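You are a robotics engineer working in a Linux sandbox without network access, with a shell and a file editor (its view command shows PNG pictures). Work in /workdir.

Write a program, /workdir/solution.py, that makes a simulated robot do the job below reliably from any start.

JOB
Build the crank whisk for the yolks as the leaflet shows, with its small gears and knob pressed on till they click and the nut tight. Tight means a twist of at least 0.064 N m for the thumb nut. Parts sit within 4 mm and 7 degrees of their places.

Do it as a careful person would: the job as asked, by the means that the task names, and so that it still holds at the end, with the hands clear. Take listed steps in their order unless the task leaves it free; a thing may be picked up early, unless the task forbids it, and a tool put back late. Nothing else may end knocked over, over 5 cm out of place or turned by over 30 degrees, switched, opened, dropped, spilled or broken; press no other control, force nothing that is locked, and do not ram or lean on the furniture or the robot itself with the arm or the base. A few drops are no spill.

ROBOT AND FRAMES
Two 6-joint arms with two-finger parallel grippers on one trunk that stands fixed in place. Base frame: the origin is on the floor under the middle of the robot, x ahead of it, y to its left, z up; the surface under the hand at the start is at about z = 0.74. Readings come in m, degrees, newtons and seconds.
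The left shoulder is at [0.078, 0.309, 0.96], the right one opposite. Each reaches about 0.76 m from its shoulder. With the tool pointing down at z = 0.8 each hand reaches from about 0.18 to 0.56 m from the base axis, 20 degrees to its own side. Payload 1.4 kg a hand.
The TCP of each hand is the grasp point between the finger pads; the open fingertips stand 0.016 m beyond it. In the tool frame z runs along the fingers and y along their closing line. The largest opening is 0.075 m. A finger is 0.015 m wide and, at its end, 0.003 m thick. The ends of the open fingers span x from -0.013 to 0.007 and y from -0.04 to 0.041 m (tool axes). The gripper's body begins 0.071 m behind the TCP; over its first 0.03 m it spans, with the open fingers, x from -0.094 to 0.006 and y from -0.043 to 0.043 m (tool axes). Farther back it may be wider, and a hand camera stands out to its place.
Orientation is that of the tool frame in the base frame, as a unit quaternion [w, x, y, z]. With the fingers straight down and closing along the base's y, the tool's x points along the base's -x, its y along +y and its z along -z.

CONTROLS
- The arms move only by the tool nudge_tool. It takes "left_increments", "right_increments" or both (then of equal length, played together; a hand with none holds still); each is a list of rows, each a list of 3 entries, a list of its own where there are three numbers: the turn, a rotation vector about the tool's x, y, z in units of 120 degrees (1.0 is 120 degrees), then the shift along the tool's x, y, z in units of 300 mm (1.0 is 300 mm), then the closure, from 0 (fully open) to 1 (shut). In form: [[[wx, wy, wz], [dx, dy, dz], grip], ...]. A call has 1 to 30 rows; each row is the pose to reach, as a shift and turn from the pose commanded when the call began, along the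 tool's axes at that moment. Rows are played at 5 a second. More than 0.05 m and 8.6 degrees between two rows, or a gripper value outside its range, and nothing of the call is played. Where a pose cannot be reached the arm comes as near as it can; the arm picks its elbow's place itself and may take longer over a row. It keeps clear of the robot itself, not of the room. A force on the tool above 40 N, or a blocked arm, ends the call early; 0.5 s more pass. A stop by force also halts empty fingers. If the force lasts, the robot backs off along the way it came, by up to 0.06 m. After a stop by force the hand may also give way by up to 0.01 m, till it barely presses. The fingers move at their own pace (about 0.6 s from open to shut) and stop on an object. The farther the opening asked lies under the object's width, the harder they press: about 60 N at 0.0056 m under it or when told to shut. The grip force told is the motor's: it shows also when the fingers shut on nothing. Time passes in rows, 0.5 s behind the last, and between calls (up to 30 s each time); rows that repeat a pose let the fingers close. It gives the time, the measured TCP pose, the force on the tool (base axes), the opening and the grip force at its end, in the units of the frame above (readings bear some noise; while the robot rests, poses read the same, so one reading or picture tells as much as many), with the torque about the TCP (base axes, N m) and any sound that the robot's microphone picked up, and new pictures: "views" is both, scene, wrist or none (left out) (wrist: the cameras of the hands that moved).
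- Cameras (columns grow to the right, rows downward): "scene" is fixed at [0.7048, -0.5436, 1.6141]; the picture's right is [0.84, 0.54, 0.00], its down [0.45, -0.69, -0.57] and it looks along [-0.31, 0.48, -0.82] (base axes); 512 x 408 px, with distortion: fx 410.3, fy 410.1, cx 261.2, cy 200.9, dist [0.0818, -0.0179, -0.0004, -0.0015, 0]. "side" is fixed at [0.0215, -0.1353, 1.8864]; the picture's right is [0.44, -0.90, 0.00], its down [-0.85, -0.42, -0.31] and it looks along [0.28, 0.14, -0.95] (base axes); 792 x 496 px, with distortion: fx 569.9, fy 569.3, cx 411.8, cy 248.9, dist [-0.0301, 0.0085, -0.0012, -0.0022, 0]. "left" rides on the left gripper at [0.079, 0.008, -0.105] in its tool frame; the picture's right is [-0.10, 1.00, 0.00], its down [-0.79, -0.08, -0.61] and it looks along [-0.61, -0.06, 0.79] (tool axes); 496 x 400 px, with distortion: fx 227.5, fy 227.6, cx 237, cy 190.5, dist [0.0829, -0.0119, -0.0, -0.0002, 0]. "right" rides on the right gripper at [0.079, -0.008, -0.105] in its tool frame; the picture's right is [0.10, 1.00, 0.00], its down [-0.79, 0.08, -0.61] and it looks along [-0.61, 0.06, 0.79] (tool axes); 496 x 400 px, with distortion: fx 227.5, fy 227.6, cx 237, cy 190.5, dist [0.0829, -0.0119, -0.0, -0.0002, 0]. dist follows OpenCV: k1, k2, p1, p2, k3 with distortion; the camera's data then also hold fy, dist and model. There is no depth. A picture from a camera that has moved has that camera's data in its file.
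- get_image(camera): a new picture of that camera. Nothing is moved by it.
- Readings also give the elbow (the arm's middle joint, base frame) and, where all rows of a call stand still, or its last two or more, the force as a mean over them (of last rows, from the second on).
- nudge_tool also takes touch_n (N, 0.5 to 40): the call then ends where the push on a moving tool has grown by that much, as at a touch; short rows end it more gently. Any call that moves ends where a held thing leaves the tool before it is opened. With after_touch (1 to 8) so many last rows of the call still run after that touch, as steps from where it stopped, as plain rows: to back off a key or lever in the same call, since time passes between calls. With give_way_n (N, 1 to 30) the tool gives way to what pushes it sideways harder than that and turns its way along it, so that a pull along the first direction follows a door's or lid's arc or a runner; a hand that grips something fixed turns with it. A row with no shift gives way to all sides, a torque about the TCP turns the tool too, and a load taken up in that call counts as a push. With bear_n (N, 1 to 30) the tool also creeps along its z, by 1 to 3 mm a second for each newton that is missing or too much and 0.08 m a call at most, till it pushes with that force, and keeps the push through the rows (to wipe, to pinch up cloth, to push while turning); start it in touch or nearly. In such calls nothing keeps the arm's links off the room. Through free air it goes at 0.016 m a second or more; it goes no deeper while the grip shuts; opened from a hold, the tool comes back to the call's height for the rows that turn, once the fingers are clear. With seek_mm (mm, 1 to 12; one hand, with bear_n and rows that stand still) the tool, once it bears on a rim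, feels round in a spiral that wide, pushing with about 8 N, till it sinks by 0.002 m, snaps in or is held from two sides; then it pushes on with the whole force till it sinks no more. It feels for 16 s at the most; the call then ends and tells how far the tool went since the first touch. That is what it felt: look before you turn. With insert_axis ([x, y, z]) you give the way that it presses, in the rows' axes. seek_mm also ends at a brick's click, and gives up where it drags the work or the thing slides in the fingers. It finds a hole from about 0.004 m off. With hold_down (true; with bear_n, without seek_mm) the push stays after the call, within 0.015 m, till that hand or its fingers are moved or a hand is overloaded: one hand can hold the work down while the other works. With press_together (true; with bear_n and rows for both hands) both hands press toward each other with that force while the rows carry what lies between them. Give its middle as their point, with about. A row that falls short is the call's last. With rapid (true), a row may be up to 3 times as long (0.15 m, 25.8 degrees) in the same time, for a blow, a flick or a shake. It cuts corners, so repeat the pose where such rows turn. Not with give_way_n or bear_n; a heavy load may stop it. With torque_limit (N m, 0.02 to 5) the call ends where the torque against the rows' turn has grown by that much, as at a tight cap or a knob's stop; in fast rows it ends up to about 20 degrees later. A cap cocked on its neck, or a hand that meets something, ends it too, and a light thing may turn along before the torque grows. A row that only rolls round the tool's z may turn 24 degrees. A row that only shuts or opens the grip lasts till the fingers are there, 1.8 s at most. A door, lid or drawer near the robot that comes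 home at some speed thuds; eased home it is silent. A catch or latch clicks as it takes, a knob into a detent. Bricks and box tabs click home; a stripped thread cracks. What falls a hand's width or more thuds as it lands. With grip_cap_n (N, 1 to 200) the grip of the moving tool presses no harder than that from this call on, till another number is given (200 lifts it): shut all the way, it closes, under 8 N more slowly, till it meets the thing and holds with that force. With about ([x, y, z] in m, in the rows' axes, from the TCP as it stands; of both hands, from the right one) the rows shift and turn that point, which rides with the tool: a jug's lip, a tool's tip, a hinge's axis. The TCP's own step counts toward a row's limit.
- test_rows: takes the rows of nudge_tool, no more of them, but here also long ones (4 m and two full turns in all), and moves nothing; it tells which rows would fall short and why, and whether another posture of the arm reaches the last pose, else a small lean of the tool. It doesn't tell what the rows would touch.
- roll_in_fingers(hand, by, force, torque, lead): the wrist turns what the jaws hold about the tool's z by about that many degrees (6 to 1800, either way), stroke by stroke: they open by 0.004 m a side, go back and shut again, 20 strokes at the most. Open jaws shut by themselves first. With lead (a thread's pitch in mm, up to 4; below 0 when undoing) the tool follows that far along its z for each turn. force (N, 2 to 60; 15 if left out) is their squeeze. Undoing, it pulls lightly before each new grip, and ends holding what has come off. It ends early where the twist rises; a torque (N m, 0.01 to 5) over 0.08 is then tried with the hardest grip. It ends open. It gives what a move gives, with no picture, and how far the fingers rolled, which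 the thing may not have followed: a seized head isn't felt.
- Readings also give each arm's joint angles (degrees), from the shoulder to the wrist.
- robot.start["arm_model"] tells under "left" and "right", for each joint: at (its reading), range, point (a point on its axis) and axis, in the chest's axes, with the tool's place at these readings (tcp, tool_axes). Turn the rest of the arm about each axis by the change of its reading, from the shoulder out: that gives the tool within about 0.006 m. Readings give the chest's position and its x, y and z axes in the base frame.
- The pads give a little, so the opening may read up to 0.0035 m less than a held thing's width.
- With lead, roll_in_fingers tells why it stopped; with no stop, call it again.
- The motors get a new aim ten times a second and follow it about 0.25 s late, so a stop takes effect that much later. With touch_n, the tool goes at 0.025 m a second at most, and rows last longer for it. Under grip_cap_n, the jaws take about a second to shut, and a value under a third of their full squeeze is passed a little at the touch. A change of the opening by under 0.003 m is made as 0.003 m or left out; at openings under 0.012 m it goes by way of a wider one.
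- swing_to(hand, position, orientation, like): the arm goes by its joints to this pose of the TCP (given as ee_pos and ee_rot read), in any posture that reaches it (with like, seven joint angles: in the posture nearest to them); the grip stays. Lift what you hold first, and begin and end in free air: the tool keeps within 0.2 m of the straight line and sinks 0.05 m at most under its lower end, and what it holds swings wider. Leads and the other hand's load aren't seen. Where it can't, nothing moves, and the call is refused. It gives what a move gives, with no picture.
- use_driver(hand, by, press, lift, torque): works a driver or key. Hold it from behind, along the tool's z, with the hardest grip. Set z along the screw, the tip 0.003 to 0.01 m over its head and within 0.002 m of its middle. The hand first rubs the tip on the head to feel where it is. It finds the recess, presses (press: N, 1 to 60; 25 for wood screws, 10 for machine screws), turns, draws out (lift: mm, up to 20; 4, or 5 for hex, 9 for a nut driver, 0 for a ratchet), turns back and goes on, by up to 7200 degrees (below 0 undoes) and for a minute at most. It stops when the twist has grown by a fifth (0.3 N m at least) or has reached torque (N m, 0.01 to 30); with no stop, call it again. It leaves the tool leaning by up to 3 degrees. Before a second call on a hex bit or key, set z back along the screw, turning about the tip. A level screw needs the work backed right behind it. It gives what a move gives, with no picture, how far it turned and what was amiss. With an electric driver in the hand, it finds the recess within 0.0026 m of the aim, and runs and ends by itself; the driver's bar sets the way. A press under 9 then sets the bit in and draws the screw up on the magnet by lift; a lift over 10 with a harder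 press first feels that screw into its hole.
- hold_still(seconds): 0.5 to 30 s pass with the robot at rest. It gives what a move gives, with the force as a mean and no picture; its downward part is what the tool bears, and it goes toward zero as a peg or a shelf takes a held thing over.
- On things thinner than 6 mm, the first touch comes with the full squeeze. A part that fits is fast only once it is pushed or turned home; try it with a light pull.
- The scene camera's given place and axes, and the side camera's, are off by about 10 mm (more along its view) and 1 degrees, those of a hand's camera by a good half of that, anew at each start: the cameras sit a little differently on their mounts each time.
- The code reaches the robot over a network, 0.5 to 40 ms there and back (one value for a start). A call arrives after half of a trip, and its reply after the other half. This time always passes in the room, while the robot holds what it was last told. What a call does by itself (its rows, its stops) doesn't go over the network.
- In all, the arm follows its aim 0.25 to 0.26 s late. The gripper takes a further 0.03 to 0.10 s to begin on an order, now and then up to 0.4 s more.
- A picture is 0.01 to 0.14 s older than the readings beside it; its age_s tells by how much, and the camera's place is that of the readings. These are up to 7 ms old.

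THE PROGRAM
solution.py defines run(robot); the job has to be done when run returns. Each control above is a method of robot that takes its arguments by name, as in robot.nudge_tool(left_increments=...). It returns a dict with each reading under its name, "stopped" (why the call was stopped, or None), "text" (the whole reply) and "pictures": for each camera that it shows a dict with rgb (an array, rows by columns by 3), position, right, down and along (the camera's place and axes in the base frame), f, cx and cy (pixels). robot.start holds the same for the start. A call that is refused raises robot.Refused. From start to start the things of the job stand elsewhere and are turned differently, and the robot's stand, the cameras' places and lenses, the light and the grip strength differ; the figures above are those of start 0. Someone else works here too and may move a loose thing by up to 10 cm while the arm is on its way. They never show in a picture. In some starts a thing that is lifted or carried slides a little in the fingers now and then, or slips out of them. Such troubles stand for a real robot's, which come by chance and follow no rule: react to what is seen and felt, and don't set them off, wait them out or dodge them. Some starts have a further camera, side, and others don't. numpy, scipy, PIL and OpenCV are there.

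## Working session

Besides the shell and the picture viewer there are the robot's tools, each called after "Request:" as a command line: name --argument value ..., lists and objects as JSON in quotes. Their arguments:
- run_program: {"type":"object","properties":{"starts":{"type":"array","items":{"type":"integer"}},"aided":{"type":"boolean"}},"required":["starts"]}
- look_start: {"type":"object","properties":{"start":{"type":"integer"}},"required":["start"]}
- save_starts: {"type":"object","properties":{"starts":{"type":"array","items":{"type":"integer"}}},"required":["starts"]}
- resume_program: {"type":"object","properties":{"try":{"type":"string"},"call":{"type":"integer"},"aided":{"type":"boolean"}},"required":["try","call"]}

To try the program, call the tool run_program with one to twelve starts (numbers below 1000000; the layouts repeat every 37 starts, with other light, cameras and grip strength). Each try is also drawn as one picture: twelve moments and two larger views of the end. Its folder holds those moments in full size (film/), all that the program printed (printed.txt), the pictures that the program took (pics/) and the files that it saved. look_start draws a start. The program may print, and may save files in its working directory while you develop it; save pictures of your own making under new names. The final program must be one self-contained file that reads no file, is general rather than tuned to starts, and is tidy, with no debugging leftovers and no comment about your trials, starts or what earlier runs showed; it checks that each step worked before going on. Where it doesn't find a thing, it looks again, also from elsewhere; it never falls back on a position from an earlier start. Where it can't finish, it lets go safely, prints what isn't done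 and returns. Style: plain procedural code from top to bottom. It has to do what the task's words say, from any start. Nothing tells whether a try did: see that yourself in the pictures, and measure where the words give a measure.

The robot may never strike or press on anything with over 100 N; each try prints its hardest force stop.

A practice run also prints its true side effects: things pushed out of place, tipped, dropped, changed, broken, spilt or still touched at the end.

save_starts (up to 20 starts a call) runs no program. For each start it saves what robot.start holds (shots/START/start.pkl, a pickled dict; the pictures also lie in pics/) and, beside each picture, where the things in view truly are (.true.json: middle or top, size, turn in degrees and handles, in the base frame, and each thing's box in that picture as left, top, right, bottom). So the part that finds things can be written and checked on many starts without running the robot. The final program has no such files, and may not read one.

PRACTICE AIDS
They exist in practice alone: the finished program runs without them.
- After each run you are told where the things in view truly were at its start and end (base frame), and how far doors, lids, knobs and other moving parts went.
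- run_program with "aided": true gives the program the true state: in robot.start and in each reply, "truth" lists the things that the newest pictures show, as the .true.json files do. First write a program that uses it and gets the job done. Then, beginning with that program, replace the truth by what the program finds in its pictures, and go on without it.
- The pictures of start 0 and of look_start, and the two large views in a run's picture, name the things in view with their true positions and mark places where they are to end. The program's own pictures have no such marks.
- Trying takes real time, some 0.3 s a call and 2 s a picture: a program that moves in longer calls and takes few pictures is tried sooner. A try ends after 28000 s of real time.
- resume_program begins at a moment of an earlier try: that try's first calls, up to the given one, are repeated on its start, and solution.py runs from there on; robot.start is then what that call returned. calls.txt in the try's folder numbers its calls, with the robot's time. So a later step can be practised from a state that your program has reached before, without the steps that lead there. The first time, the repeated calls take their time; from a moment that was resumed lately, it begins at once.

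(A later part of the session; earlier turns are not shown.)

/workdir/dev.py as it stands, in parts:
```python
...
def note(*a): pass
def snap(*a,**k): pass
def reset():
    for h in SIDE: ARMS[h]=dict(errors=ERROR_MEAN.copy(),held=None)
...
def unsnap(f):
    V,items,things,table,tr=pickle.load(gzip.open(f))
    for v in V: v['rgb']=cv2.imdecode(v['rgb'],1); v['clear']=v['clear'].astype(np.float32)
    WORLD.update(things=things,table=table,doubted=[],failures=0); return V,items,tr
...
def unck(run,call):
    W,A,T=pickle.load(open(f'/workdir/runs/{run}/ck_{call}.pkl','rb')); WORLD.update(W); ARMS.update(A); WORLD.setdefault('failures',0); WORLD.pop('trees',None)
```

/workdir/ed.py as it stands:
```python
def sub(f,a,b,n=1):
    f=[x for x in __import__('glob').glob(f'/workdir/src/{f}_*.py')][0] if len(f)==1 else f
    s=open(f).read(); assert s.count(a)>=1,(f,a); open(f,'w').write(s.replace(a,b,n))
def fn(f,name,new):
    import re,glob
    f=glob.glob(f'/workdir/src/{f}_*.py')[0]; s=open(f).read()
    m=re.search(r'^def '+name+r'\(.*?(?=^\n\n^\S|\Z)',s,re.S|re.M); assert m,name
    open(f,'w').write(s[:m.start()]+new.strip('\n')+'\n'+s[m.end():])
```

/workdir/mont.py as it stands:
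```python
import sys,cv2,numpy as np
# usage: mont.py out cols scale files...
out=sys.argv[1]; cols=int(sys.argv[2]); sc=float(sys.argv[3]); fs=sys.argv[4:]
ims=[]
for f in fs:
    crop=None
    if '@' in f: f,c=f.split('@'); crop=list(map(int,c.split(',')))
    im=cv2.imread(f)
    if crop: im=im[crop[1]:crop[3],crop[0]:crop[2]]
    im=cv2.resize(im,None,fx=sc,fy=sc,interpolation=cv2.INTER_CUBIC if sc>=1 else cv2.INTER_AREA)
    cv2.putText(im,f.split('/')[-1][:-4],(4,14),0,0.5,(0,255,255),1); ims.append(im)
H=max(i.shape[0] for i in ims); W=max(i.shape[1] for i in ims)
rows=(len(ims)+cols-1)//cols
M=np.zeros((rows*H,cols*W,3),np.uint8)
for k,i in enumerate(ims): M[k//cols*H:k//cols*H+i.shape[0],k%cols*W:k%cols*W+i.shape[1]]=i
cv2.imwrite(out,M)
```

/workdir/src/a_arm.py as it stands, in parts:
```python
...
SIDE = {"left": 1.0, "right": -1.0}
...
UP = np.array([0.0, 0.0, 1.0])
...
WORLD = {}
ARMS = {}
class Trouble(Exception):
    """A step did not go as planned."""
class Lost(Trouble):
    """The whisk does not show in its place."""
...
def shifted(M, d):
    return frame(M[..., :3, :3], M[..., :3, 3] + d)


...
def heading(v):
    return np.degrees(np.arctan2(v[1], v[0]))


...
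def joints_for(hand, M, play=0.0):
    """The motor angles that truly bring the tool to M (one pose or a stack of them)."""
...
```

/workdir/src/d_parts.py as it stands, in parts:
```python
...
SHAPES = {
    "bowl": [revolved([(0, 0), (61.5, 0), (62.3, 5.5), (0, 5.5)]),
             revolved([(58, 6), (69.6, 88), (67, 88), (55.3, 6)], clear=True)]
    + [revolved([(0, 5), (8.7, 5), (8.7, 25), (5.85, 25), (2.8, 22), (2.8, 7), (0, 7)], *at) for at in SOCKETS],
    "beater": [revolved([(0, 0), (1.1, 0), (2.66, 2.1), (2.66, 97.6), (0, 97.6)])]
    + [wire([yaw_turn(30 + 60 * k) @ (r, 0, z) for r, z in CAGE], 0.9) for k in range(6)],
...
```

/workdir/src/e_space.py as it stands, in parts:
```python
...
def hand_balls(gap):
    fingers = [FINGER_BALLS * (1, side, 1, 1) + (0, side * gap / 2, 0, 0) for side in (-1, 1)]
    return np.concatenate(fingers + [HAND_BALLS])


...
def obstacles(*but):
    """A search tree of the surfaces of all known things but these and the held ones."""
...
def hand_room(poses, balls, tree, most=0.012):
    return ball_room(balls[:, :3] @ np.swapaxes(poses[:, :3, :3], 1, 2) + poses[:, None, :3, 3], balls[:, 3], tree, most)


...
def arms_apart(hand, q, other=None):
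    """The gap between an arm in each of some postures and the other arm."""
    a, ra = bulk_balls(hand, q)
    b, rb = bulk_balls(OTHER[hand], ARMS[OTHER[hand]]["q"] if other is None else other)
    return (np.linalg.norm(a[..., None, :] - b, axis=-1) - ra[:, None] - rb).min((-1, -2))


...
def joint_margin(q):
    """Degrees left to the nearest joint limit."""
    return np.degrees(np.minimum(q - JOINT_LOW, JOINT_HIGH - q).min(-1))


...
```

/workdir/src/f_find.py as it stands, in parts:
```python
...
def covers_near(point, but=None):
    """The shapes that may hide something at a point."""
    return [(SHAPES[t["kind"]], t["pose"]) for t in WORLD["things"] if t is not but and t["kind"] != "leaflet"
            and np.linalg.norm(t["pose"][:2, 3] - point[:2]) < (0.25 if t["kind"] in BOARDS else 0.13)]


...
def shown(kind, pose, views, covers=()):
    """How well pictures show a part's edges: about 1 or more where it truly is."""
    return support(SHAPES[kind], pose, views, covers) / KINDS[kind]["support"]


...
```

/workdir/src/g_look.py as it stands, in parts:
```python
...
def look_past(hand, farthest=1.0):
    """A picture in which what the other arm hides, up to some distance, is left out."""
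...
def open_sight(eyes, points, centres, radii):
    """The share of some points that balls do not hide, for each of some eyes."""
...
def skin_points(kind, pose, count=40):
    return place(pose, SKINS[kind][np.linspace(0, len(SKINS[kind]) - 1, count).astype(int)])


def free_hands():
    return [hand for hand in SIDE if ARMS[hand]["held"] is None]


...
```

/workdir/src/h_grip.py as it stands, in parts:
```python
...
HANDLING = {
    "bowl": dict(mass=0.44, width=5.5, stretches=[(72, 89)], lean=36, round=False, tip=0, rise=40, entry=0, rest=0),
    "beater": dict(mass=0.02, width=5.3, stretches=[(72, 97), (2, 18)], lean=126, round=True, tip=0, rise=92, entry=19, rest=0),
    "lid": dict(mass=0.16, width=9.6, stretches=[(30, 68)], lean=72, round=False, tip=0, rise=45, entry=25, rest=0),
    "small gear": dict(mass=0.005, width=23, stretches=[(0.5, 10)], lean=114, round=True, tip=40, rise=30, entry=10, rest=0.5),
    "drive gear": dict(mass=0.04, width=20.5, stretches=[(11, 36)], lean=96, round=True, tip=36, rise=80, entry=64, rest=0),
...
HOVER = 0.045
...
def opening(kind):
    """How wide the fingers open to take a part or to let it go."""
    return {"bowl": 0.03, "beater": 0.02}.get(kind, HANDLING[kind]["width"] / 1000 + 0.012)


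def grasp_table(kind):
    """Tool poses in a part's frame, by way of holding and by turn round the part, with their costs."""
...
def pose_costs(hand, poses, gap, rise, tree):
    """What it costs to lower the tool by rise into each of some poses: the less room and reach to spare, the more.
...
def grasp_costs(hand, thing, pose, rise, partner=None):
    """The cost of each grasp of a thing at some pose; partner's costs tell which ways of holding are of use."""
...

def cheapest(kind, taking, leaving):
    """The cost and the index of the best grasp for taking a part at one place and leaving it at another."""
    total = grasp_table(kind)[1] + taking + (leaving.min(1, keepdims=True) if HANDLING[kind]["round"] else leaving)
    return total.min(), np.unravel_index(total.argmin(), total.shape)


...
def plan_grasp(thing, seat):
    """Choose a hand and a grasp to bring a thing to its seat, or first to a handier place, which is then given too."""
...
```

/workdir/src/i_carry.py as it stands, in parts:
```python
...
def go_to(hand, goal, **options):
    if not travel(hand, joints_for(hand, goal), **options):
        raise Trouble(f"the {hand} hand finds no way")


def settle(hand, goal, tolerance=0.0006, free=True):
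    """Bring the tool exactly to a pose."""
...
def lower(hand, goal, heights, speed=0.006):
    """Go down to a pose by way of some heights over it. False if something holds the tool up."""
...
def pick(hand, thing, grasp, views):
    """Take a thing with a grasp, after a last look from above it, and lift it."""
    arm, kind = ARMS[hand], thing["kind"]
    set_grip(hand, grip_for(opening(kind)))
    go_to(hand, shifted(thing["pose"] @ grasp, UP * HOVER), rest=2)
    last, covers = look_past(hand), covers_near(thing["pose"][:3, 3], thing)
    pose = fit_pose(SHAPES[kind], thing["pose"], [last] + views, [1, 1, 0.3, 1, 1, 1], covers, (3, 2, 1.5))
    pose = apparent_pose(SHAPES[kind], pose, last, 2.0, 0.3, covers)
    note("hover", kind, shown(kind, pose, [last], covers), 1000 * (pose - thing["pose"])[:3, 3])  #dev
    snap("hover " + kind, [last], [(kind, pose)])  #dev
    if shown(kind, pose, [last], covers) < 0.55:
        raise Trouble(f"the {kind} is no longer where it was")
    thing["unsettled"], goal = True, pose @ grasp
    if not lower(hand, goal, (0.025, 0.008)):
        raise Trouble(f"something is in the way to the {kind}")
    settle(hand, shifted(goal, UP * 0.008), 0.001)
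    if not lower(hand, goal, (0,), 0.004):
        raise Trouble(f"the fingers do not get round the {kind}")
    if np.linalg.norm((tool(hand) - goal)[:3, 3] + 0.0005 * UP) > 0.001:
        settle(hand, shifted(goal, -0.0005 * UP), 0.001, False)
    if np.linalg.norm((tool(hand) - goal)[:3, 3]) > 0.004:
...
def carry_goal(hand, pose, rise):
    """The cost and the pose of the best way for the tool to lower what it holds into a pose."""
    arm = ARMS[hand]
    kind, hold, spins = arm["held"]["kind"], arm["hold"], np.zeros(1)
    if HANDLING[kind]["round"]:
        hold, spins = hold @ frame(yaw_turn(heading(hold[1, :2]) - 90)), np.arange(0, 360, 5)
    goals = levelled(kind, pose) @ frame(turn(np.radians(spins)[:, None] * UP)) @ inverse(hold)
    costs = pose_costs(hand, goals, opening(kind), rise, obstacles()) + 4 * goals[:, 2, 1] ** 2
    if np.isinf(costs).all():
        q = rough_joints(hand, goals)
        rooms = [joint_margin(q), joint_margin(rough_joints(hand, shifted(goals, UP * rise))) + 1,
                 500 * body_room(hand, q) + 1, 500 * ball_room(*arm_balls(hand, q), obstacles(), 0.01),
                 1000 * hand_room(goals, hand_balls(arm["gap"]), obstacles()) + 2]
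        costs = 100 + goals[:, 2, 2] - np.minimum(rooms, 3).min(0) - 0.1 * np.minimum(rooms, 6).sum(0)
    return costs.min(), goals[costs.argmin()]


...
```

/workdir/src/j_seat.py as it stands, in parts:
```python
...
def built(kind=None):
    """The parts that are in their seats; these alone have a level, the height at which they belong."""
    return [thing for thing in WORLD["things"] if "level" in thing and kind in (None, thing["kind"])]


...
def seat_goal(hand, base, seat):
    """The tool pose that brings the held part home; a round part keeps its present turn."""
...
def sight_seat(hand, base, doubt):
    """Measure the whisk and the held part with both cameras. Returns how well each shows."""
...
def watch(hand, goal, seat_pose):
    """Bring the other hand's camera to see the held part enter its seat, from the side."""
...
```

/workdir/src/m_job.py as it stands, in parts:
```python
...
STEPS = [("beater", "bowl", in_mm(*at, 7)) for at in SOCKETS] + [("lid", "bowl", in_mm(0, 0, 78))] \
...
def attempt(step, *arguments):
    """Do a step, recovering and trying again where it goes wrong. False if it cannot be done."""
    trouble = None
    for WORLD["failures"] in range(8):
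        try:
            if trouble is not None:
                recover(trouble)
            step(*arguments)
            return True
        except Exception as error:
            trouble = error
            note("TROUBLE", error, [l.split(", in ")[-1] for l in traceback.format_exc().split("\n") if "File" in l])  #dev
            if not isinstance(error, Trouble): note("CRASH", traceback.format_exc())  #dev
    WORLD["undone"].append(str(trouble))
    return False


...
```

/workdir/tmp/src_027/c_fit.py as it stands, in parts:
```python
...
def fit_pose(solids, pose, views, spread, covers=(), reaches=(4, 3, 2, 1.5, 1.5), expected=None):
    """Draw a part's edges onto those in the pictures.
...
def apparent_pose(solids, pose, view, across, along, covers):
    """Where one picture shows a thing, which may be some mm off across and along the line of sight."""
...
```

View /workdir/tmp/m2.png

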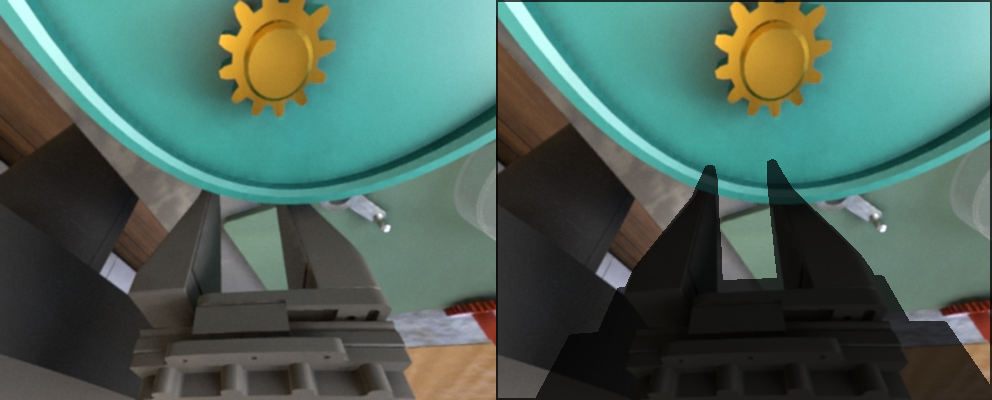

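View /workdir/tmp/m.png

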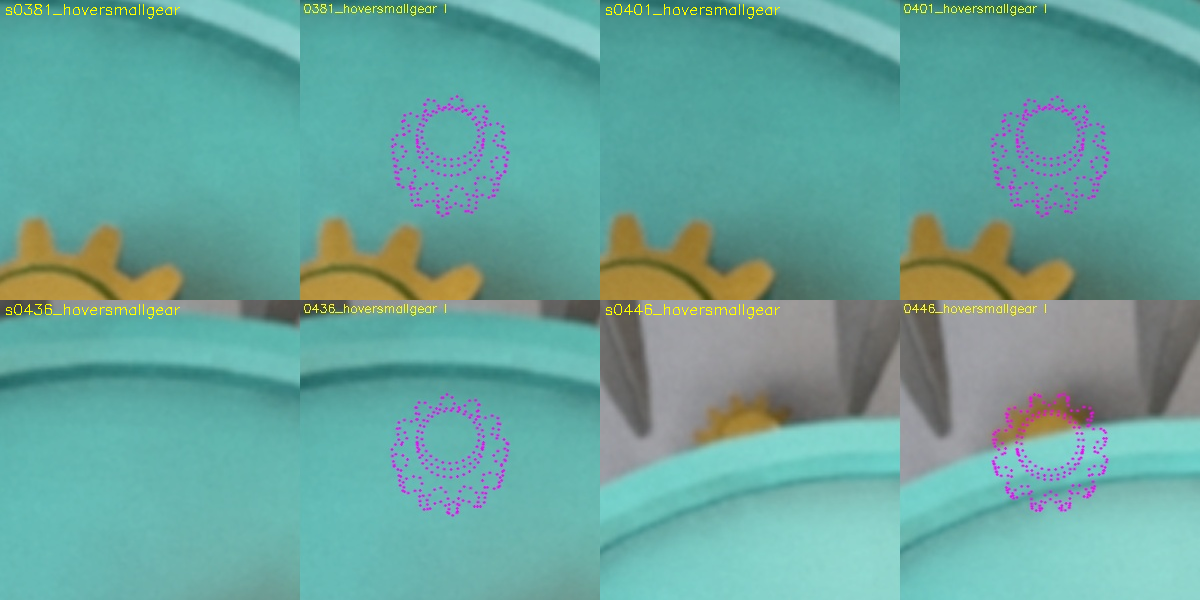

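```bash
cd /workdir && cat src/c_fit.py
```

```text
CELL = 0.0002
MARCH = np.r_[np.arange(0.0008, 0.012, 0.0008), np.arange(0.012, 0.11, 0.002)]


def filled(outline):
    """A polygon drawn into cells, a little smaller than it is, and the corner of these cells."""
    corner = outline.min(0) - 3 * CELL
    cells = np.zeros(np.ceil((outline.max(0) - corner) / CELL + 4).astype(int)[::-1], np.uint8)
    cv2.fillPoly(cells, [np.round((outline - corner) / CELL).astype(np.int32)], 1)
    return cv2.erode(cells, np.ones((3, 3))) > 0, corner


def revolved(profile, x=0.0, y=0.0, clear=False):
    """A turned shape from (radius, height) in mm, listed up the outside and down the inside."""
    profile = np.array(profile, float) / 1000
    return dict(kind="revolved", profile=profile, at=np.array([x, y, 0]) / 1000, clear=clear,
                cells=filled(np.where(profile == 0, (-2 * CELL, 0), profile)))


def prism(outline, low, high):
    outline = np.array(outline, float) / 1000
    return dict(kind="prism", outline=outline, low=low / 1000, high=high / 1000, clear=False, cells=filled(outline))


def wire(path, radius):
    return dict(kind="wire", path=np.array(path, float) / 1000, radius=radius / 1000, clear=True)


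def inside(solids, points):
    """Which points, given in a part's frame, lie in its opaque shapes."""
    found = np.zeros(points.shape[:-1], bool)
    for solid in solids:
        if solid["clear"]:
            continue
        cells, corner = solid["cells"]
        if solid["kind"] == "revolved":
            u, v = np.hypot(points[..., 0] - solid["at"][0], points[..., 1] - solid["at"][1]), points[..., 2]
            level = True
        else:
            u, v = points[..., 0], points[..., 1]
            level = (points[..., 2] > solid["low"] + CELL) & (points[..., 2] < solid["high"] - CELL)
        column = np.clip((u - corner[0]) / CELL + 0.5, 0, cells.shape[1] - 1).astype(int)
        row = np.clip((v - corner[1]) / CELL + 0.5, 0, cells.shape[0] - 1).astype(int)
        found |= cells[row, column] & level
    return found


def along_lines(starts, ends, spacing):
    """Points spread along line pieces, with their directions."""
    lengths = np.linalg.norm(ends - starts, axis=1)
    counts = np.maximum(np.round(lengths / spacing), 1).astype(int)
    piece = np.repeat(np.arange(len(counts)), counts)
    share = (np.arange(len(piece)) - (np.cumsum(counts) - counts)[piece] + 0.5) / counts[piece]
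    return starts[piece] + (ends - starts)[piece] * share[:, None], (ends - starts)[piece] / lengths[piece, None]


def solid_edges(solid, eye, spacing):
    """Creases and contours of a shape as seen from eye: a list of points with their directions."""
    if solid["kind"] == "prism":
        flat = solid["outline"]
        levels = [np.c_[flat, np.full(len(flat), z)] for z in (solid["low"], solid["high"])]
        sides = unit(np.roll(levels[0], -1, 0) - levels[0])
        sharp = np.cross(np.roll(sides, 1, 0), sides)[:, 2] > 0.7
        return [along_lines(level, np.roll(level, -1, 0), 1.5 * spacing) for level in levels] \
            + [along_lines(levels[0][sharp], levels[1][sharp], 2 * spacing)]
    if solid["kind"] == "wire":
        points, tangents = along_lines(solid["path"][:-1], solid["path"][1:], 3 * spacing)
        across = unit(np.cross(tangents, points - eye)) * solid["radius"]
        return [(points + across, tangents), (points - across, tangents)]
    profile, eye = solid["profile"], eye - solid["at"]
    steps = np.roll(profile, -1, 0) - profile
    normals = unit(steps[:, ::-1] * (1, -1))
    edges = []
    for k, (r, z) in enumerate(profile):
        if r > 0:
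            count = int(np.clip(6.3 * r / spacing, 14, 30 + 900 * r))
            angle = np.arange(count) * 2 * np.pi / count
            out = np.stack([np.cos(angle), np.sin(angle), 0 * angle], 1)
            faces = [n[0] * (out @ eye - r) + n[1] * (eye[2] - z) > 0 for n in (normals[k - 1], normals[k])]
            crease = normals[k - 1] @ normals[k] < 0.8
            out = out[(faces[0] != faces[1]) | (crease & (faces[0] | solid["clear"]))]
            edges.append((solid["at"] + r * out + z * UP, out[:, [1, 0, 2]] * (-1, 1, 0)))
        n = normals[k]
        if n[0] > 0.2 and r > 0:
            cosine = (n[0] * r + n[1] * (z - eye[2])) / (n[0] * np.hypot(eye[0], eye[1]) + 1e-9)
            if abs(cosine) < 0.97:
                angle = np.arctan2(eye[1], eye[0]) + np.arccos(cosine) * np.array([-1, 1])
                out = np.stack([np.cos(angle), np.sin(angle), 0 * angle], 1)
                starts = solid["at"] + r * out + z * UP
                edges.append(along_lines(starts, starts + steps[k, 0] * out + steps[k, 1] * UP, spacing))
    return edges


def part_edges(solids, pose, view, covers=(), spacing=0.0015):
    """The edge points of a part that nothing of itself or of covers hides, with their directions."""
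    eye = view["camera"][:3, 3]
    own_eye = place(inverse(pose), eye)
    edges = [edge for solid in solids for edge in solid_edges(solid, own_eye, spacing)]
    points, tangents = (np.concatenate(column) for column in zip(*edges))
    sight = points[:, None] + unit(own_eye - points)[:, None] * MARCH[:, None]
    hidden = inside(solids, sight).any(1)
    for other, other_pose in covers:
        hidden[~hidden] = inside(other, place(inverse(other_pose) @ pose, sight[~hidden])).any(1)
    return place(pose, points[~hidden]), tangents[~hidden] @ pose[:3, :3].T


def edge_pixels(view, points, tangents):
    """Pixels of edge points and the edges' normals there."""
    spots = project(view, points)
    along = project(view, points + 1e-4 * tangents) - spots
    return spots, unit(along[..., ::-1] * (-1, 1) + 1e-9)


def edge_field(view, blur=0.0):
    """For each pixel its edge's direction, doubled in angle; the length tends to 1 at a clear edge."""
    fields = view.setdefault("fields", {})
    if blur not in fields:
        if blur:
            fields[blur] = cv2.GaussianBlur(edge_field(view), (0, 0), blur)
        else:
            smooth = cv2.GaussianBlur(view["rgb"].astype(np.float32), (0, 0), 0.6)
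            level = cv2.GaussianBlur(smooth.mean(-1), (0, 0), 2)[..., None] + 40
            gx, gy = (cv2.Sobel(smooth, -1, a, 1 - a, scale=0.125) / level for a in (1, 0))
            field = np.stack([(gx * gx - gy * gy).mean(-1), (2 * gx * gy).mean(-1)], -1)
            size = (gx * gx + gy * gy).mean(-1, keepdims=True)
            fields[blur] = field / (size + 0.025 ** 2) * view["clear"][..., None]
    return fields[blur]


def agreement(view, spots, normals, blur=0.0):
    field = sample(edge_field(view, blur), spots)
    nx, ny = normals[..., 0], normals[..., 1]
    return field[..., 0] * (nx * nx - ny * ny) + field[..., 1] * 2 * nx * ny


def support(solids, pose, views, covers=()):
    """How well the pictures show a part's edges at a pose, from 0 to 1."""
    total, count = 0.0, 20.0
    for view in views:
        spots, normals = edge_pixels(view, *part_edges(solids, pose, view, covers))
        total += agreement(view, spots, normals).sum()
        count += sample(view["clear"], spots).sum()
    return total / count


def edge_misses(view, spots, normals, reach):
    """How far along their normals the edges in a picture lie from spots, and how sure that is."""
    offsets = np.arange(-reach - 2, reach + 2.01, 0.25)
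    lines = spots[:, None] + normals[:, None] * offsets[:, None]
    along = normals[:, None, ::-1] * (-1, 1)
    colours = sum(sample(view["rgb"], lines + k * along).astype(np.float32) for k in (-1, 0, 1)) / 3
    rise = 4 * gaussian_filter1d(colours, 2.4, 1, order=1)[:, 7:-7]
    strength = np.sqrt((rise ** 2).mean(-1)) / (colours.mean((1, 2))[:, None] + 40)
    before, middle, after, offsets = strength[:, :-2], strength[:, 1:-1], strength[:, 2:], offsets[8:-8]
    merit = (middle >= before) * (middle > after) * middle / (middle + 0.05) * np.exp(-(offsets / reach) ** 2)
    pick = np.arange(len(spots)), merit.argmax(1)
    bend = np.minimum(before[pick] - 2 * middle[pick] + after[pick], -1e-6)
    miss = offsets[pick[1]] + np.clip(0.125 * (before[pick] - after[pick]) / bend, -0.125, 0.125)
    sure = (merit[pick] > 0) * middle[pick] ** 2 / (middle[pick] ** 2 + 0.03 ** 2)
    return miss, sure * (sample(view["clear"], spots + normals * miss[:, None]) > 0.99)


def fit_pose(solids, pose, views, spread, covers=(), reaches=(4, 3, 2, 1.5, 1.5), expected=None):
    """Draw a part's edges onto those in the pictures.

    spread tells how far (mm and degrees, along and about the axes of the views' frame) it may be from expected.
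    """
    expected = pose if expected is None else expected
    prior = np.diag((np.array(spread) * np.r_[[1e-3] * 3, [np.pi / 180] * 3]) ** -2.0)
    for reach in reaches:
        normal, slope = prior.copy(), prior @ twist_between(pose, expected)
        for view in views:
            points, tangents = part_edges(solids, pose, view, covers)
            spots, normals = edge_pixels(view, points, tangents)
            if len(spots) < 5:
                continue
            miss, sure = edge_misses(view, spots, normals, reach)
            shift = ((project(view, points[:, None] + 1e-5 * np.eye(3)) - spots[:, None]) * normals[:, None]).sum(-1)
            J = np.c_[shift / 1e-5, np.cross(points - pose[:3, 3], shift / 1e-5), normals]
            weight = 2 * sure / (1 + (2.5 * miss / reach) ** 2)
            H, g = J.T @ (J * weight[:, None]), J.T @ (miss * weight)
            shake = H[:6, 6:] @ np.linalg.inv(H[6:, 6:] + np.eye(2) / 0.4 ** 2)
            normal += H[:6, :6] - shake @ H[6:, :6]
            slope += g[:6] - shake @ g[6:]
        pose = nudged(pose, np.linalg.solve(normal, slope))
    return pose


def twist_scores(solids, pose, views, covers=(), spacing=0.003):
    """A function that tells for many small twists of a pose how well the pictures show the part there."""
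    seen = []
    for view in views:
        points, tangents = part_edges(solids, pose, view, covers, spacing)
        spots, normals = edge_pixels(view, points, tangents)
        shift = (project(view, points[:, None] + 1e-3 * np.eye(3)) - spots[:, None]) / 1e-3
        moves = np.concatenate([shift, np.cross((points - pose[:3, 3])[..., None], shift, axis=1)], 1)
        seen.append((view, spots[:, None], normals[:, None], moves))

    def scores(twists, blur):
        total, count = 0.0, 10.0
        for view, spots, normals, moves in seen:
            spots = spots + twists @ moves
            total = total + agreement(view, spots, normals, blur).sum(0)
            count = count + 0.7 * sample(view["clear"], spots).sum(0) + 0.3 * len(spots)
        return total / count

    return scores


def search_pose(solids, poses, views, shifts, blur, covers=()):
    """Try each pose with each shift; returns the best shift of each pose as (score, pose), best first."""
    ranked = []
    for pose in poses:
        scores = twist_scores(solids, pose, views, covers)(np.c_[shifts, 0 * shifts], blur)
        ranked.append((scores.max(), shifted(pose, shifts[scores.argmax()])))
    return sorted(ranked, key=lambda entry: -entry[0])


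def hunt_pose(solids, pose, views, spread, covers=(), pivot=None):
    """Narrow a cloud of poses down to the one that the pictures show best."""
    random = np.random.default_rng(0)
    lever = np.zeros(3) if pivot is None else pose[:3, 3] - pivot
    scale = np.array(spread) * np.r_[[1e-3] * 3, [np.pi / 180] * 3]
    scores = twist_scores(solids, pose, views, covers, 0.002)
    cloud = random.normal(size=(900, 6))
    for blur, keep, step in ((2.0, 60, 0.4), (1.0, 40, 0.25), (1.0, 30, 0.15), (0.0, 20, 0.1), (0.0, 10, 0.05),
                             (0.0, 1, 0)):
        twists = cloud * scale
        twists[:, :3] += np.cross(twists[:, 3:], lever)
        best = np.argsort(0.002 * (cloud ** 2).sum(1) - scores(twists, blur))[:keep]
        cloud = np.r_[cloud[best], cloud[random.choice(best, 300)] + step * random.normal(size=(300, 6))]
    return nudged(pose, twists[best[0]])


def track_pose(solids, pose, views, spread, covers=(), pivot=None):
    """Fit a pose closely; one that lies farther off is taken where the pictures show it clearly better."""
    near, far = (fit_pose(solids, start, views, spread, covers, (3, 2, 1.5, 1.5))
                 for start in (pose, hunt_pose(solids, pose, views, spread, covers, pivot)))
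    return far if support(solids, far, views, covers) > 1.06 * support(solids, near, views, covers) else near


def apparent_pose(solids, pose, view, across, along, covers):
    """Where one picture shows a thing, which may be some mm off across and along the line of sight."""
    sight = unit(pose[:3, 3] - view["camera"][:3, 3])
    side = unit(np.cross(view["camera"][:3, 1], sight))
    axes = frame(np.array([side, np.cross(sight, side), sight]))
    edge_field(view)
    return inverse(axes) @ track_pose(solids, axes @ pose, [dict(view, camera=axes @ view["camera"])],
                                      [across, across, along, 0.1, 0.1, 0.1], [(s, axes @ M) for s, M in covers])


def shift_grid(reach, step, heights=(0.0,)):
    axis = np.arange(-round(reach / step), round(reach / step) + 1) * step
    return np.array([(x, y, z) for x in axis for y in axis for z in heights if np.hypot(x, y) <= reach + step / 2])
```

```bash
cd /workdir && W=200 ./L 030_start26 445 | head -24; W=200 ./L 030_start29 140 | head -16;  W=200 ./L 030_start31 570 | head -24; grep -h REACH runs/030*/log.txt | cut -c1-200; grep -h "  >" runs/030*/log.txt | sed -E 's/^\[[^]]*\] +//; s/[0-9.]+/N/g' | cut -c1-150 | sort | uniq -c | sort -rn | head -20
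```

```text
== 030_start26
[449 256s] seek 0.17 [] {'small gear': ['s1.58']}
[454 258s] inspect small gear [1.85, 1.85] trust 1.852 moved [0.68 -0.58 -0.02] tilt 0.023
[454 260s] plan small gear right direct 6.522 cost 6.522 lean 48 take 1.096 own 3.683 
[457 260s] hover small gear 2.587 [-0.18 0.4 -0.35]
[463 260s] gripped small gear gap 20.2 50.2 off [-0.25 0.69 -0.87]
[469 261s] base lid 1.179 [0.2 0.29 -0.35] [[2.4, -1.9, -1.1], [0.2, -0.0, -0.0]]
[469 262s] hold small gear 1.178 [-0.67 -1.9 -0.27 3.14 4.5 -3.14]
[469 262s] room [41.53 40.23] [-7.44] 14.212
[469 262s] TROUBLE the small gear cannot be brought home as it is held ['attempt', 'fit_part', 'line_up']
[476 262s] put small gear [-0.52 0.53 -0.52] gap 20.2
[482 263s] inspect knob [1.55, 1.57] trust 1.57 moved [0.79 -0.54 0.24] tilt 81.763
[486 265s] inspect small gear [0.24, 2.29] trust 2.289 moved [-2.11 0.93 -4.45] tilt 0.011
[486 267s] plan small gear left direct 6.023 cost 6.023 lean 48 take 1.394 own 3.683 
[491 267s] hover small gear 2.201 [-0.15 0.18 -0.47]
[501 267s] gripped small gear gap 20.2 50.4 off [-0.12 -0.09 -0.99]
[507 269s] base lid 1.163 [0.84 -0.57 0.57] [[-0.5, 0.1, -0.6], [0.4, -0.3, -0.1]]
[507 269s] hold small gear 1.485 [-1.42 0.32 0.22 -1.12 3.44 -0.64]
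[507 269s] room [30.87 32.07] [0.54] 2.308
[509 269s] CHECKPOINT over small gear
[515 270s] base lid 1.202 [-0.69 -0.1 -1.59] [[-0.2, 0.1, 0.3], [2.1, 0.0, -0.7]]
[515 270s] hold small gear 1.408 [0.8 -0.11 -1.08 -0.67 -2.4 -0.36]
[515 270s] change [-0.65 0.05 0.01 0.03 -2.4 2.34]
[518 271s] base lid 1.208 [-0.18 0.2 0.11] [[-0.0, 0.0, -0.0], [2.2, -0.3, -0.6]]
== 030_start29
[143 132s] inspect beater [1.15, 1.0] trust 1.146 moved [-1.87 -2.23 3.03] tilt 98.315
[143 134s] plan beater left direct inf cost 9.769 lean 96 take 0.521 own 5.293 stage
[150 135s] inspect cover [1.58] trust 1.584 moved [-0.16 -0.02 0.19] tilt 0.36
[153 135s] hover beater 1.205 [-0.15 0.89 -0.25]
[160 135s] gripped beater gap 0.0 45.2 off [-0.07 0.47 -0.15]
[160 135s] TROUBLE the beater is not in the fingers ['attempt', 'fit_part', 'fetch', 'pick']
[172 139s] seek 0.17 [] {'beater': ['b1.45']}
[177 140s] inspect beater [1.33] trust 1.328 moved [0.04 -2.21 1.15] tilt 94.879
[181 140s] inspect beater [1.45] trust 1.446 moved [-1.19 1.33 -0.24] tilt 94.1
[181 142s] plan beater left direct 43.465 cost 9.935 lean 108 take 0.784 own 4.787 stage
[184 142s] hover beater 1.213 [0.15 0.22 -0.35]
[189 142s] gripped beater gap 4.5 58.5 off [-0.1 -0.58 -0.24]
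[194 142s] put beater [-0.66 -0.05 -0.96] gap 4.5
[200 144s] inspect beater [0.89, 1.2] trust 1.196 moved [0.35 1.23 0.64] tilt 105.12
[200 145s] plan beater left direct 6.743 cost 6.743 lean 78 take 2.02 own 3.584 
== 030_start31
[570 246s] inspect nut [1.24, 1.24] trust 1.241 moved [0.05 0.35 -0.01] tilt 0.005
[574 246s] inspect crank [1.33] trust 1.331 moved [-0. 0.04 -0.01] tilt 0.011
[577 246s] hover cover 1.496 [0.06 -0.39 0.74]
[588 246s] TROUBLE something pushes the fingers off the cover ['attempt', 'fit_part', 'fetch', 'pick']
[595 247s] inspect cover [1.52] trust 1.516 moved [0.06 -0.05 0.58] tilt 0.393
[595 249s] plan cover right direct inf cost 5.398 lean 48 take 0.771 own 2.253 stage
[598 249s] hover cover 1.534 [-0.01 -0.35 0.31]
[603 250s] gripped cover gap 32.8 59.0 off [0.24 0.56 -0.74]
[608 250s] put cover [0.87 -0.28 0.37] gap 32.8
[614 250s] inspect cover [1.39] trust 1.388 moved [-0.49 0.73 -0.48] tilt 0.164
[614 251s] plan cover right direct 3.36 cost 3.36 lean 48 take 0.695 own 2.253 
[617 251s] hover cover 1.351 [-0.24 0.26 -0.23]
[622 251s] gripped cover gap 32.8 58.8 off [-0.95 0.36 -1.76]
[627 253s] base lid 1.114 [-0.09 0.44 -0.21] [[-0.3, -0.0, 0.1], [0.3, 0.2, -0.3]]
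[627 253s] hold cover 1.315 [-1.58 -0.78 0.79 1.79 -0.41 -0.45]
[627 253s] room [59.88 57.43] [5.44] 0.416
[632 253s] CHECKPOINT over cover
[636 254s] base lid 0.833 [0.58 -0.26 0.12] [[-0.1, -0.3, 0.3], [0.0, 0.0, -0.6]]
[636 255s] hold cover 1.251 [0.39 0.72 -0.44 -0.23 -0.03 -0.03]
[636 255s] change [-1.48 0.04 0.02 0.09 0.1 0.07]
[642 256s] base lid 0.84 [-0.32 0.34 -0.36] [[-0.3, -0.2, 0.3], [0.3, -0.1, -0.5]]
[642 256s] hold cover 1.297 [0.24 -0.07 0.09 -1.33 -0.01 -0.34]
[642 256s] change [0.33 -0.45 -0.25 0.32 0.58 1.57]
[394 245s] REACH right [ 58.  23.  33. -84.  16.  82.] 0.018 0.23 [ 59.  24.  34. -85.  16.  84.]
[853 341s] REACH right [ 82.  38.   1. -45. -48.  53.] 0.017 0.02 [ 82.  40.   0. -46. -48.  54.]
     30 > nudge heard: snap
     17 > nudge stopped in row N (left hand): the torque grew by the amount asked; the commanded pose is now the measured one
      2 > nudge stopped in row N (right hand): the held thing left the tool; the commanded pose is now the measured one
      2 > nudge right hand out of reach, approached as far as the arm can: row N (row N: the arm would meet the robot's body; short by N m and N degrees)
      1 > nudge stopped in row N (right hand): the torque grew by the amount asked; the commanded pose is now the measured one
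```

```bash
cd /workdir && python3 mont.py tmp/m.png 1 1 runs/030_start27/s0486_seat*.jpg runs/030_start27/s0530_seat*.jpg runs/030_start26/s0469_seat*.jpg; cat > t.py <<'E'
from dev import *
unck('030_start27',466)
V,items,tr=unsnap('runs/030_start27/s0470_inspectsmallgear.pgz')
thing=[t for t in WORLD['things'] if t['kind']=='small gear' and 'level' not in t][0]
lid=built('lid')[0]; seat=lid['pose']@STEPS[4][2]
print(lid['pose'][:3,3],heading(lid['pose'][:2,0]),thing['pose'][:3,3])
hand,grasp,release=plan_grasp(thing,seat); print(hand,release is None,grasp)
grasps,own=grasp_table('small gear')
for h in SIDE:
    s=grasp_costs(h,thing,seat,.03); t=grasp_costs(h,thing,thing['pose'],HOVER)
    tot=own.min(1)+t.min(1)+s.min(1)
    for i in np.argsort(tot)[:6]: print(h,round(np.degrees(np.arctan2(grasps[i,0,0,2],-grasps[i,0,2,2]))),own[i].min().round(1),t[i].min().round(1),np.sort(s[i])[:8],np.argsort(s[i])[:8])
E
python3 t.py
```

```text
[0.46 0.16 0.82] 29.505201763545983 [ 0.55 -0.24  0.74]
right True [[ 0.3   0.94  0.17 -0.  ]
 [ 0.81 -0.34  0.47 -0.  ]
 [ 0.5  -0.   -0.87  0.02]
 [ 0.    0.    0.    1.  ]]
left -114 6.1 inf [inf inf inf inf inf inf inf inf] [0 1 2 3 4 5 6 7]
left -114 5.4 inf [inf inf inf inf inf inf inf inf] [0 1 2 3 4 5 6 7]
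left -114 5.1 inf [inf inf inf inf inf inf inf inf] [0 1 2 3 4 5 6 7]
left -114 5.7 inf [inf inf inf inf inf inf inf inf] [0 1 2 3 4 5 6 7]
left -114 5.2 inf [inf inf inf inf inf inf inf inf] [0 1 2 3 4 5 6 7]
left -114 5.0 inf [inf inf inf inf inf inf inf inf] [0 1 2 3 4 5 6 7]
right -30 1.9 1.3 [2.43  inf  inf  inf  inf  inf  inf  inf] [26  0  2  1  4  5  6  3]
right 48 3.7 1.1 [0.91 0.91 0.93 0.93 0.94 0.94 0.94 0.95] [35  1  3  4  2  0  5 34]
right -30 2.4 1.4 [2.19  inf  inf  inf  inf  inf  inf  inf] [26  0  2  1  4  5  6  3]
right 30 2.4 11.5 [1.88 1.95 1.99 2.   2.05 2.44 2.51  inf] [ 3  0  1  4  2 35  5  6]
right -36 2.2 13.9 [2.2 inf inf inf inf inf inf inf] [26  0  2  1  4  5  6  3]
right 30 1.9 14.3 [2.22 2.27 2.28 2.36 2.7  2.81 3.12  inf] [ 2  3  1  4  0 35  5  6]
```

View /workdir/tmp/m.png

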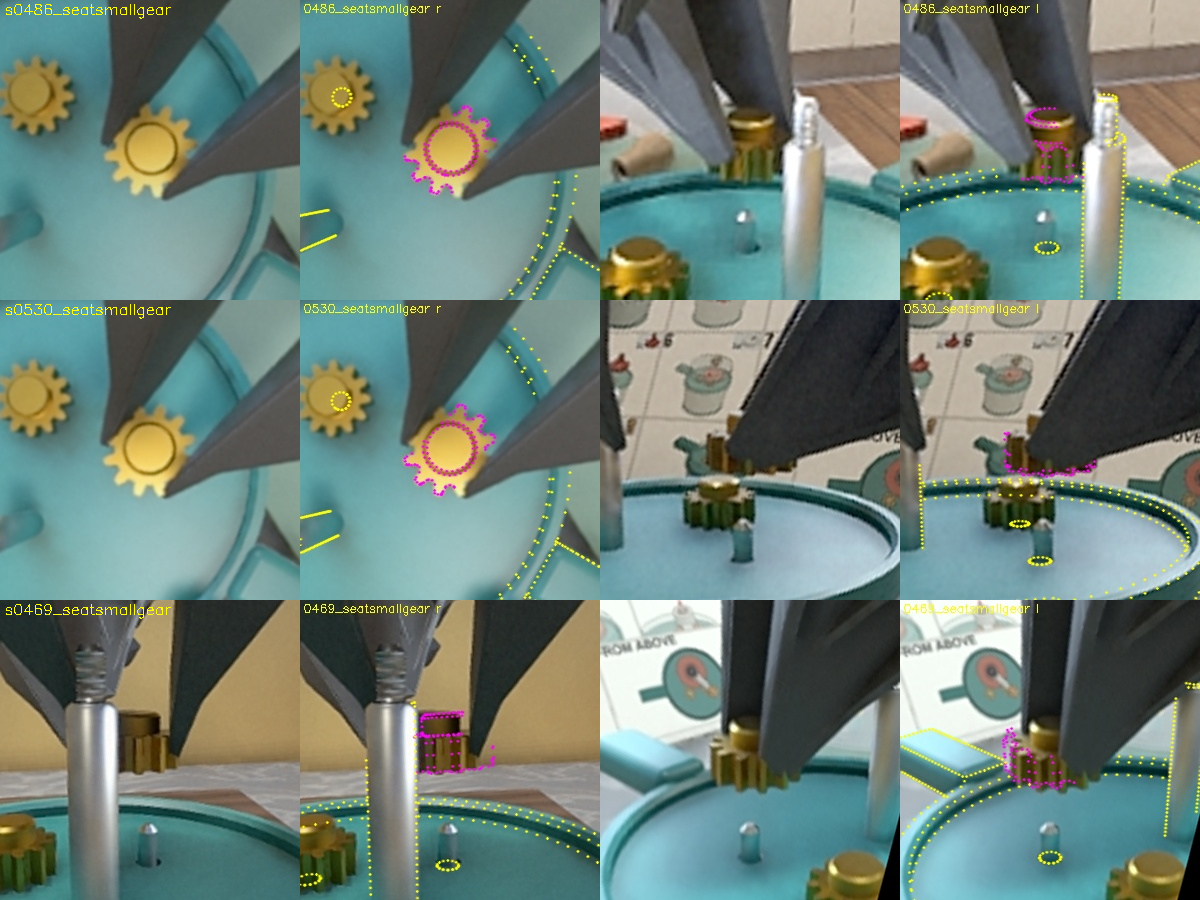

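```bash
cd /workdir && cp -r src tmp/src_030 && python3 - <<'E'
from ed import *
# wide windows of turn
sub('h','''def cheapest(kind, taking, leaving):
    """The cost and the index of the best grasp for taking a part at one place and leaving it at another."""
    total = grasp_table(kind)[1] + taking + (leaving.min(1, keepdims=True) if HANDLING[kind]["round"] else leaving)
''','''def with_leeway(costs, steps):
    """Costs of turns round a part, raised where the turns some steps to either side are worse."""
    return sum(np.clip(np.roll(costs, step, -1), costs, costs + 8) for step in (-steps, 0, 0, steps)) / 4


def cheapest(kind, taking, leaving):
    """The cost and the index of the best grasp for taking a part at one place and leaving it at another."""
    if HANDLING[kind]["round"]:
        leaving = with_leeway(leaving, 1).min(1, keepdims=True)
    total = grasp_table(kind)[1] + taking + leaving
''')
sub('i','''    costs = pose_costs(hand, goals, opening(kind), rise, obstacles()) + 4 * goals[:, 2, 1] ** 2
''','''    costs = with_leeway(pose_costs(hand, goals, opening(kind), rise, obstacles()), 1) + 4 * goals[:, 2, 1] ** 2
''')
# hidden parts
sub('g','''def free_hands():''','''def in_sight(thing, view):
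    """The share of a thing that no other known thing hides in a picture."""
    others = obstacles(thing).data
    return open_sight(view["camera"][None, :3, 3], skin_points(thing["kind"], thing["pose"]), others, 0.0015)[0]


def free_hands():''')
sub('i','''    last, covers = look_past(hand), covers_near(thing["pose"][:3, 3], thing)
    pose = fit_pose(SHAPES[kind], thing["pose"], [last] + views, [1, 1, 0.3, 1, 1, 1], covers, (3, 2, 1.5))
    pose = apparent_pose(SHAPES[kind], pose, last, 2.0, 0.3, covers)
    note("hover", kind, shown(kind, pose, [last], covers), 1000 * (pose - thing["pose"])[:3, 3])  #dev
    snap("hover " + kind, [last], [(kind, pose)])  #dev
    if shown(kind, pose, [last], covers) < 0.55:
        raise Trouble(f"the {kind} is no longer where it was")
''','''    pose, last, covers = thing["pose"], look_past(hand), covers_near(thing["pose"][:3, 3], thing)
    note("in sight", in_sight(thing, last))  #dev
    if in_sight(thing, last) > 0.5:
        pose = fit_pose(SHAPES[kind], pose, [last] + views, [1, 1, 0.3, 1, 1, 1], covers, (3, 2, 1.5))
        pose = apparent_pose(SHAPES[kind], pose, last, 2.0, 0.3, covers)
        note("hover", kind, shown(kind, pose, [last], covers), 1000 * (pose - thing["pose"])[:3, 3])  #dev
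        snap("hover " + kind, [last], [(kind, pose)])  #dev
        if shown(kind, pose, [last], covers) < 0.55:
            raise Trouble(f"the {kind} is no longer where it was")
''')
fn('j','line_up','''
def hover_over(hand, base, seat):
    """Carry the held part to high over its seat and measure both. Returns the tool pose that brings it home."""
    arm = ARMS[hand]
    kind, hold = arm["held"]["kind"], arm["hold"]
    rise = HANDLING[kind]["rise"] / 1000
    goal = carry_goal(hand, base["pose"] @ seat, rise)[1]
    go_to(hand, shifted(goal, UP * rise))
    watch(hand, goal, base["pose"] @ seat)
    base_shown, part_shown = sight_seat(hand, base, 2.5)
    if part_shown < 0.7:
        arm["hold"] = hold
        base_shown, part_shown = sight_seat(hand, base, 6)
    if part_shown < 0.5:
        raise Trouble(f"the {kind} does not sit right in the fingers")
    if base_shown < 0.4:
        raise Lost("the whisk is not where it was")
    return seat_goal(hand, base, seat)


def line_up(hand, base, seat):
    """Bring the held part to just over its seat, with the other hand's camera watching."""
    arm = ARMS[hand]
    kind = arm["held"]["kind"]
    rise, entry = HANDLING[kind]["rise"] / 1000, HANDLING[kind]["entry"] / 1000 + 0.004
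    for last in (False, True):
        goal = hover_over(hand, base, seat)
        postures = joints_for(hand, np.array([goal, shifted(goal, UP * entry)]))
        note("  room", joint_margin(postures), 1000 * hand_room(goal[None], hand_balls(arm["gap"]), obstacles()), carry_goal(hand, base["pose"] @ seat, rise)[0])  #dev
        if joint_margin(postures).min() > 0.5 and hand_room(goal[None], hand_balls(arm["gap"]), obstacles())[0] > -0.0025:
            break
        if last or carry_goal(hand, base["pose"] @ seat, rise)[0] > 30:
            raise Trouble(f"the {kind} cannot be brought home as it is held")
    if arms_apart(hand, postures).min() < 0.005:
        watch(hand, goal, base["pose"] @ seat)
    settle(hand, shifted(goal, UP * rise), 0.0015)
    if not lower(hand, goal, np.arange(entry, rise, 0.025)[::-1]):
        raise Trouble(f"something is in the way of the {kind}")
''')
sub('m','for WORLD["failures"] in range(8):','for WORLD["failures"] in range(12):')
E
cat > t2.py <<'E'
from dev import *
import warnings; warnings.simplefilter('error')
print(with_leeway(np.array([np.inf,2,np.inf,1,1,1,np.inf]),1), with_leeway(np.array([2.]),1))
for f in sorted(glob.glob('runs/030_start*/s*_hover*.pgz')):
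    reset(); V,items,tr=unsnap(f); kind,pose=items[0]
    t=min([t for t in WORLD['things'] if t['kind']==kind],key=lambda t:np.linalg.norm(t['pose']-pose))
    s=in_sight(t,V[0])
    if s<.8: print(f[5:],s,shown(kind,pose,V,covers_near(pose[:3,3],t)))
E
python3 t.py | head -3; python3 t2.py
```

```text
[0.46 0.16 0.82] 29.505201763545983 [ 0.55 -0.24  0.74]
right True [[-0.63 -0.34  0.7  -0.01]
 [-0.23  0.94  0.25 -0.  ]
[inf  6. inf  3.  1.  3. inf] [2.]
030_start17/s0381_hoversmallgear.pgz 0.0 0.0
030_start17/s0401_hoversmallgear.pgz 0.0 0.0
030_start17/s0412_hoversmallgear.pgz 0.0 0.0
030_start17/s0426_hoversmallgear.pgz 0.0 0.0
030_start17/s0436_hoversmallgear.pgz 0.0 0.0
030_start17/s0446_hoversmallgear.pgz 0.275 0.9311666911555058
030_start18/s0410_hoversmallgear.pgz 0.725 2.0128788880760324
030_start19/s0837_hovercrank.pgz 0.75 1.3659549116624494
030_start26/s0457_hoversmallgear.pgz 0.725 2.5868074391260687
030_start26/s0491_hoversmallgear.pgz 0.7 2.2012047444153158
030_start26/s0558_hoverdrivegear.pgz 0.725 2.0915918624811076
030_start28/s0371_hoversmallgear.pgz 0.75 1.9518057597506444
030_start29/s0348_hoverlid.pgz 0.775 1.2480404564396013
030_start29/s0480_hoversmallgear.pgz 0.75 1.7264621407463323
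030_start30/s0327_hoversmallgear.pgz 0.725 1.9279906568557155
030_start30/s0462_hoverdrivegear.pgz 0.725 1.7784217182565285
030_start31/s0346_hoverlid.pgz 0.775 1.3885469948038582
030_start31/s0394_hoversmallgear.pgz 0.675 1.826945861968057
030_start31/s0507_hoverdrivegear.pgz 0.775 1.8596188211338498
030_start31/s0672_hovercrank.pgz 0.75 1.3155226813245846
```

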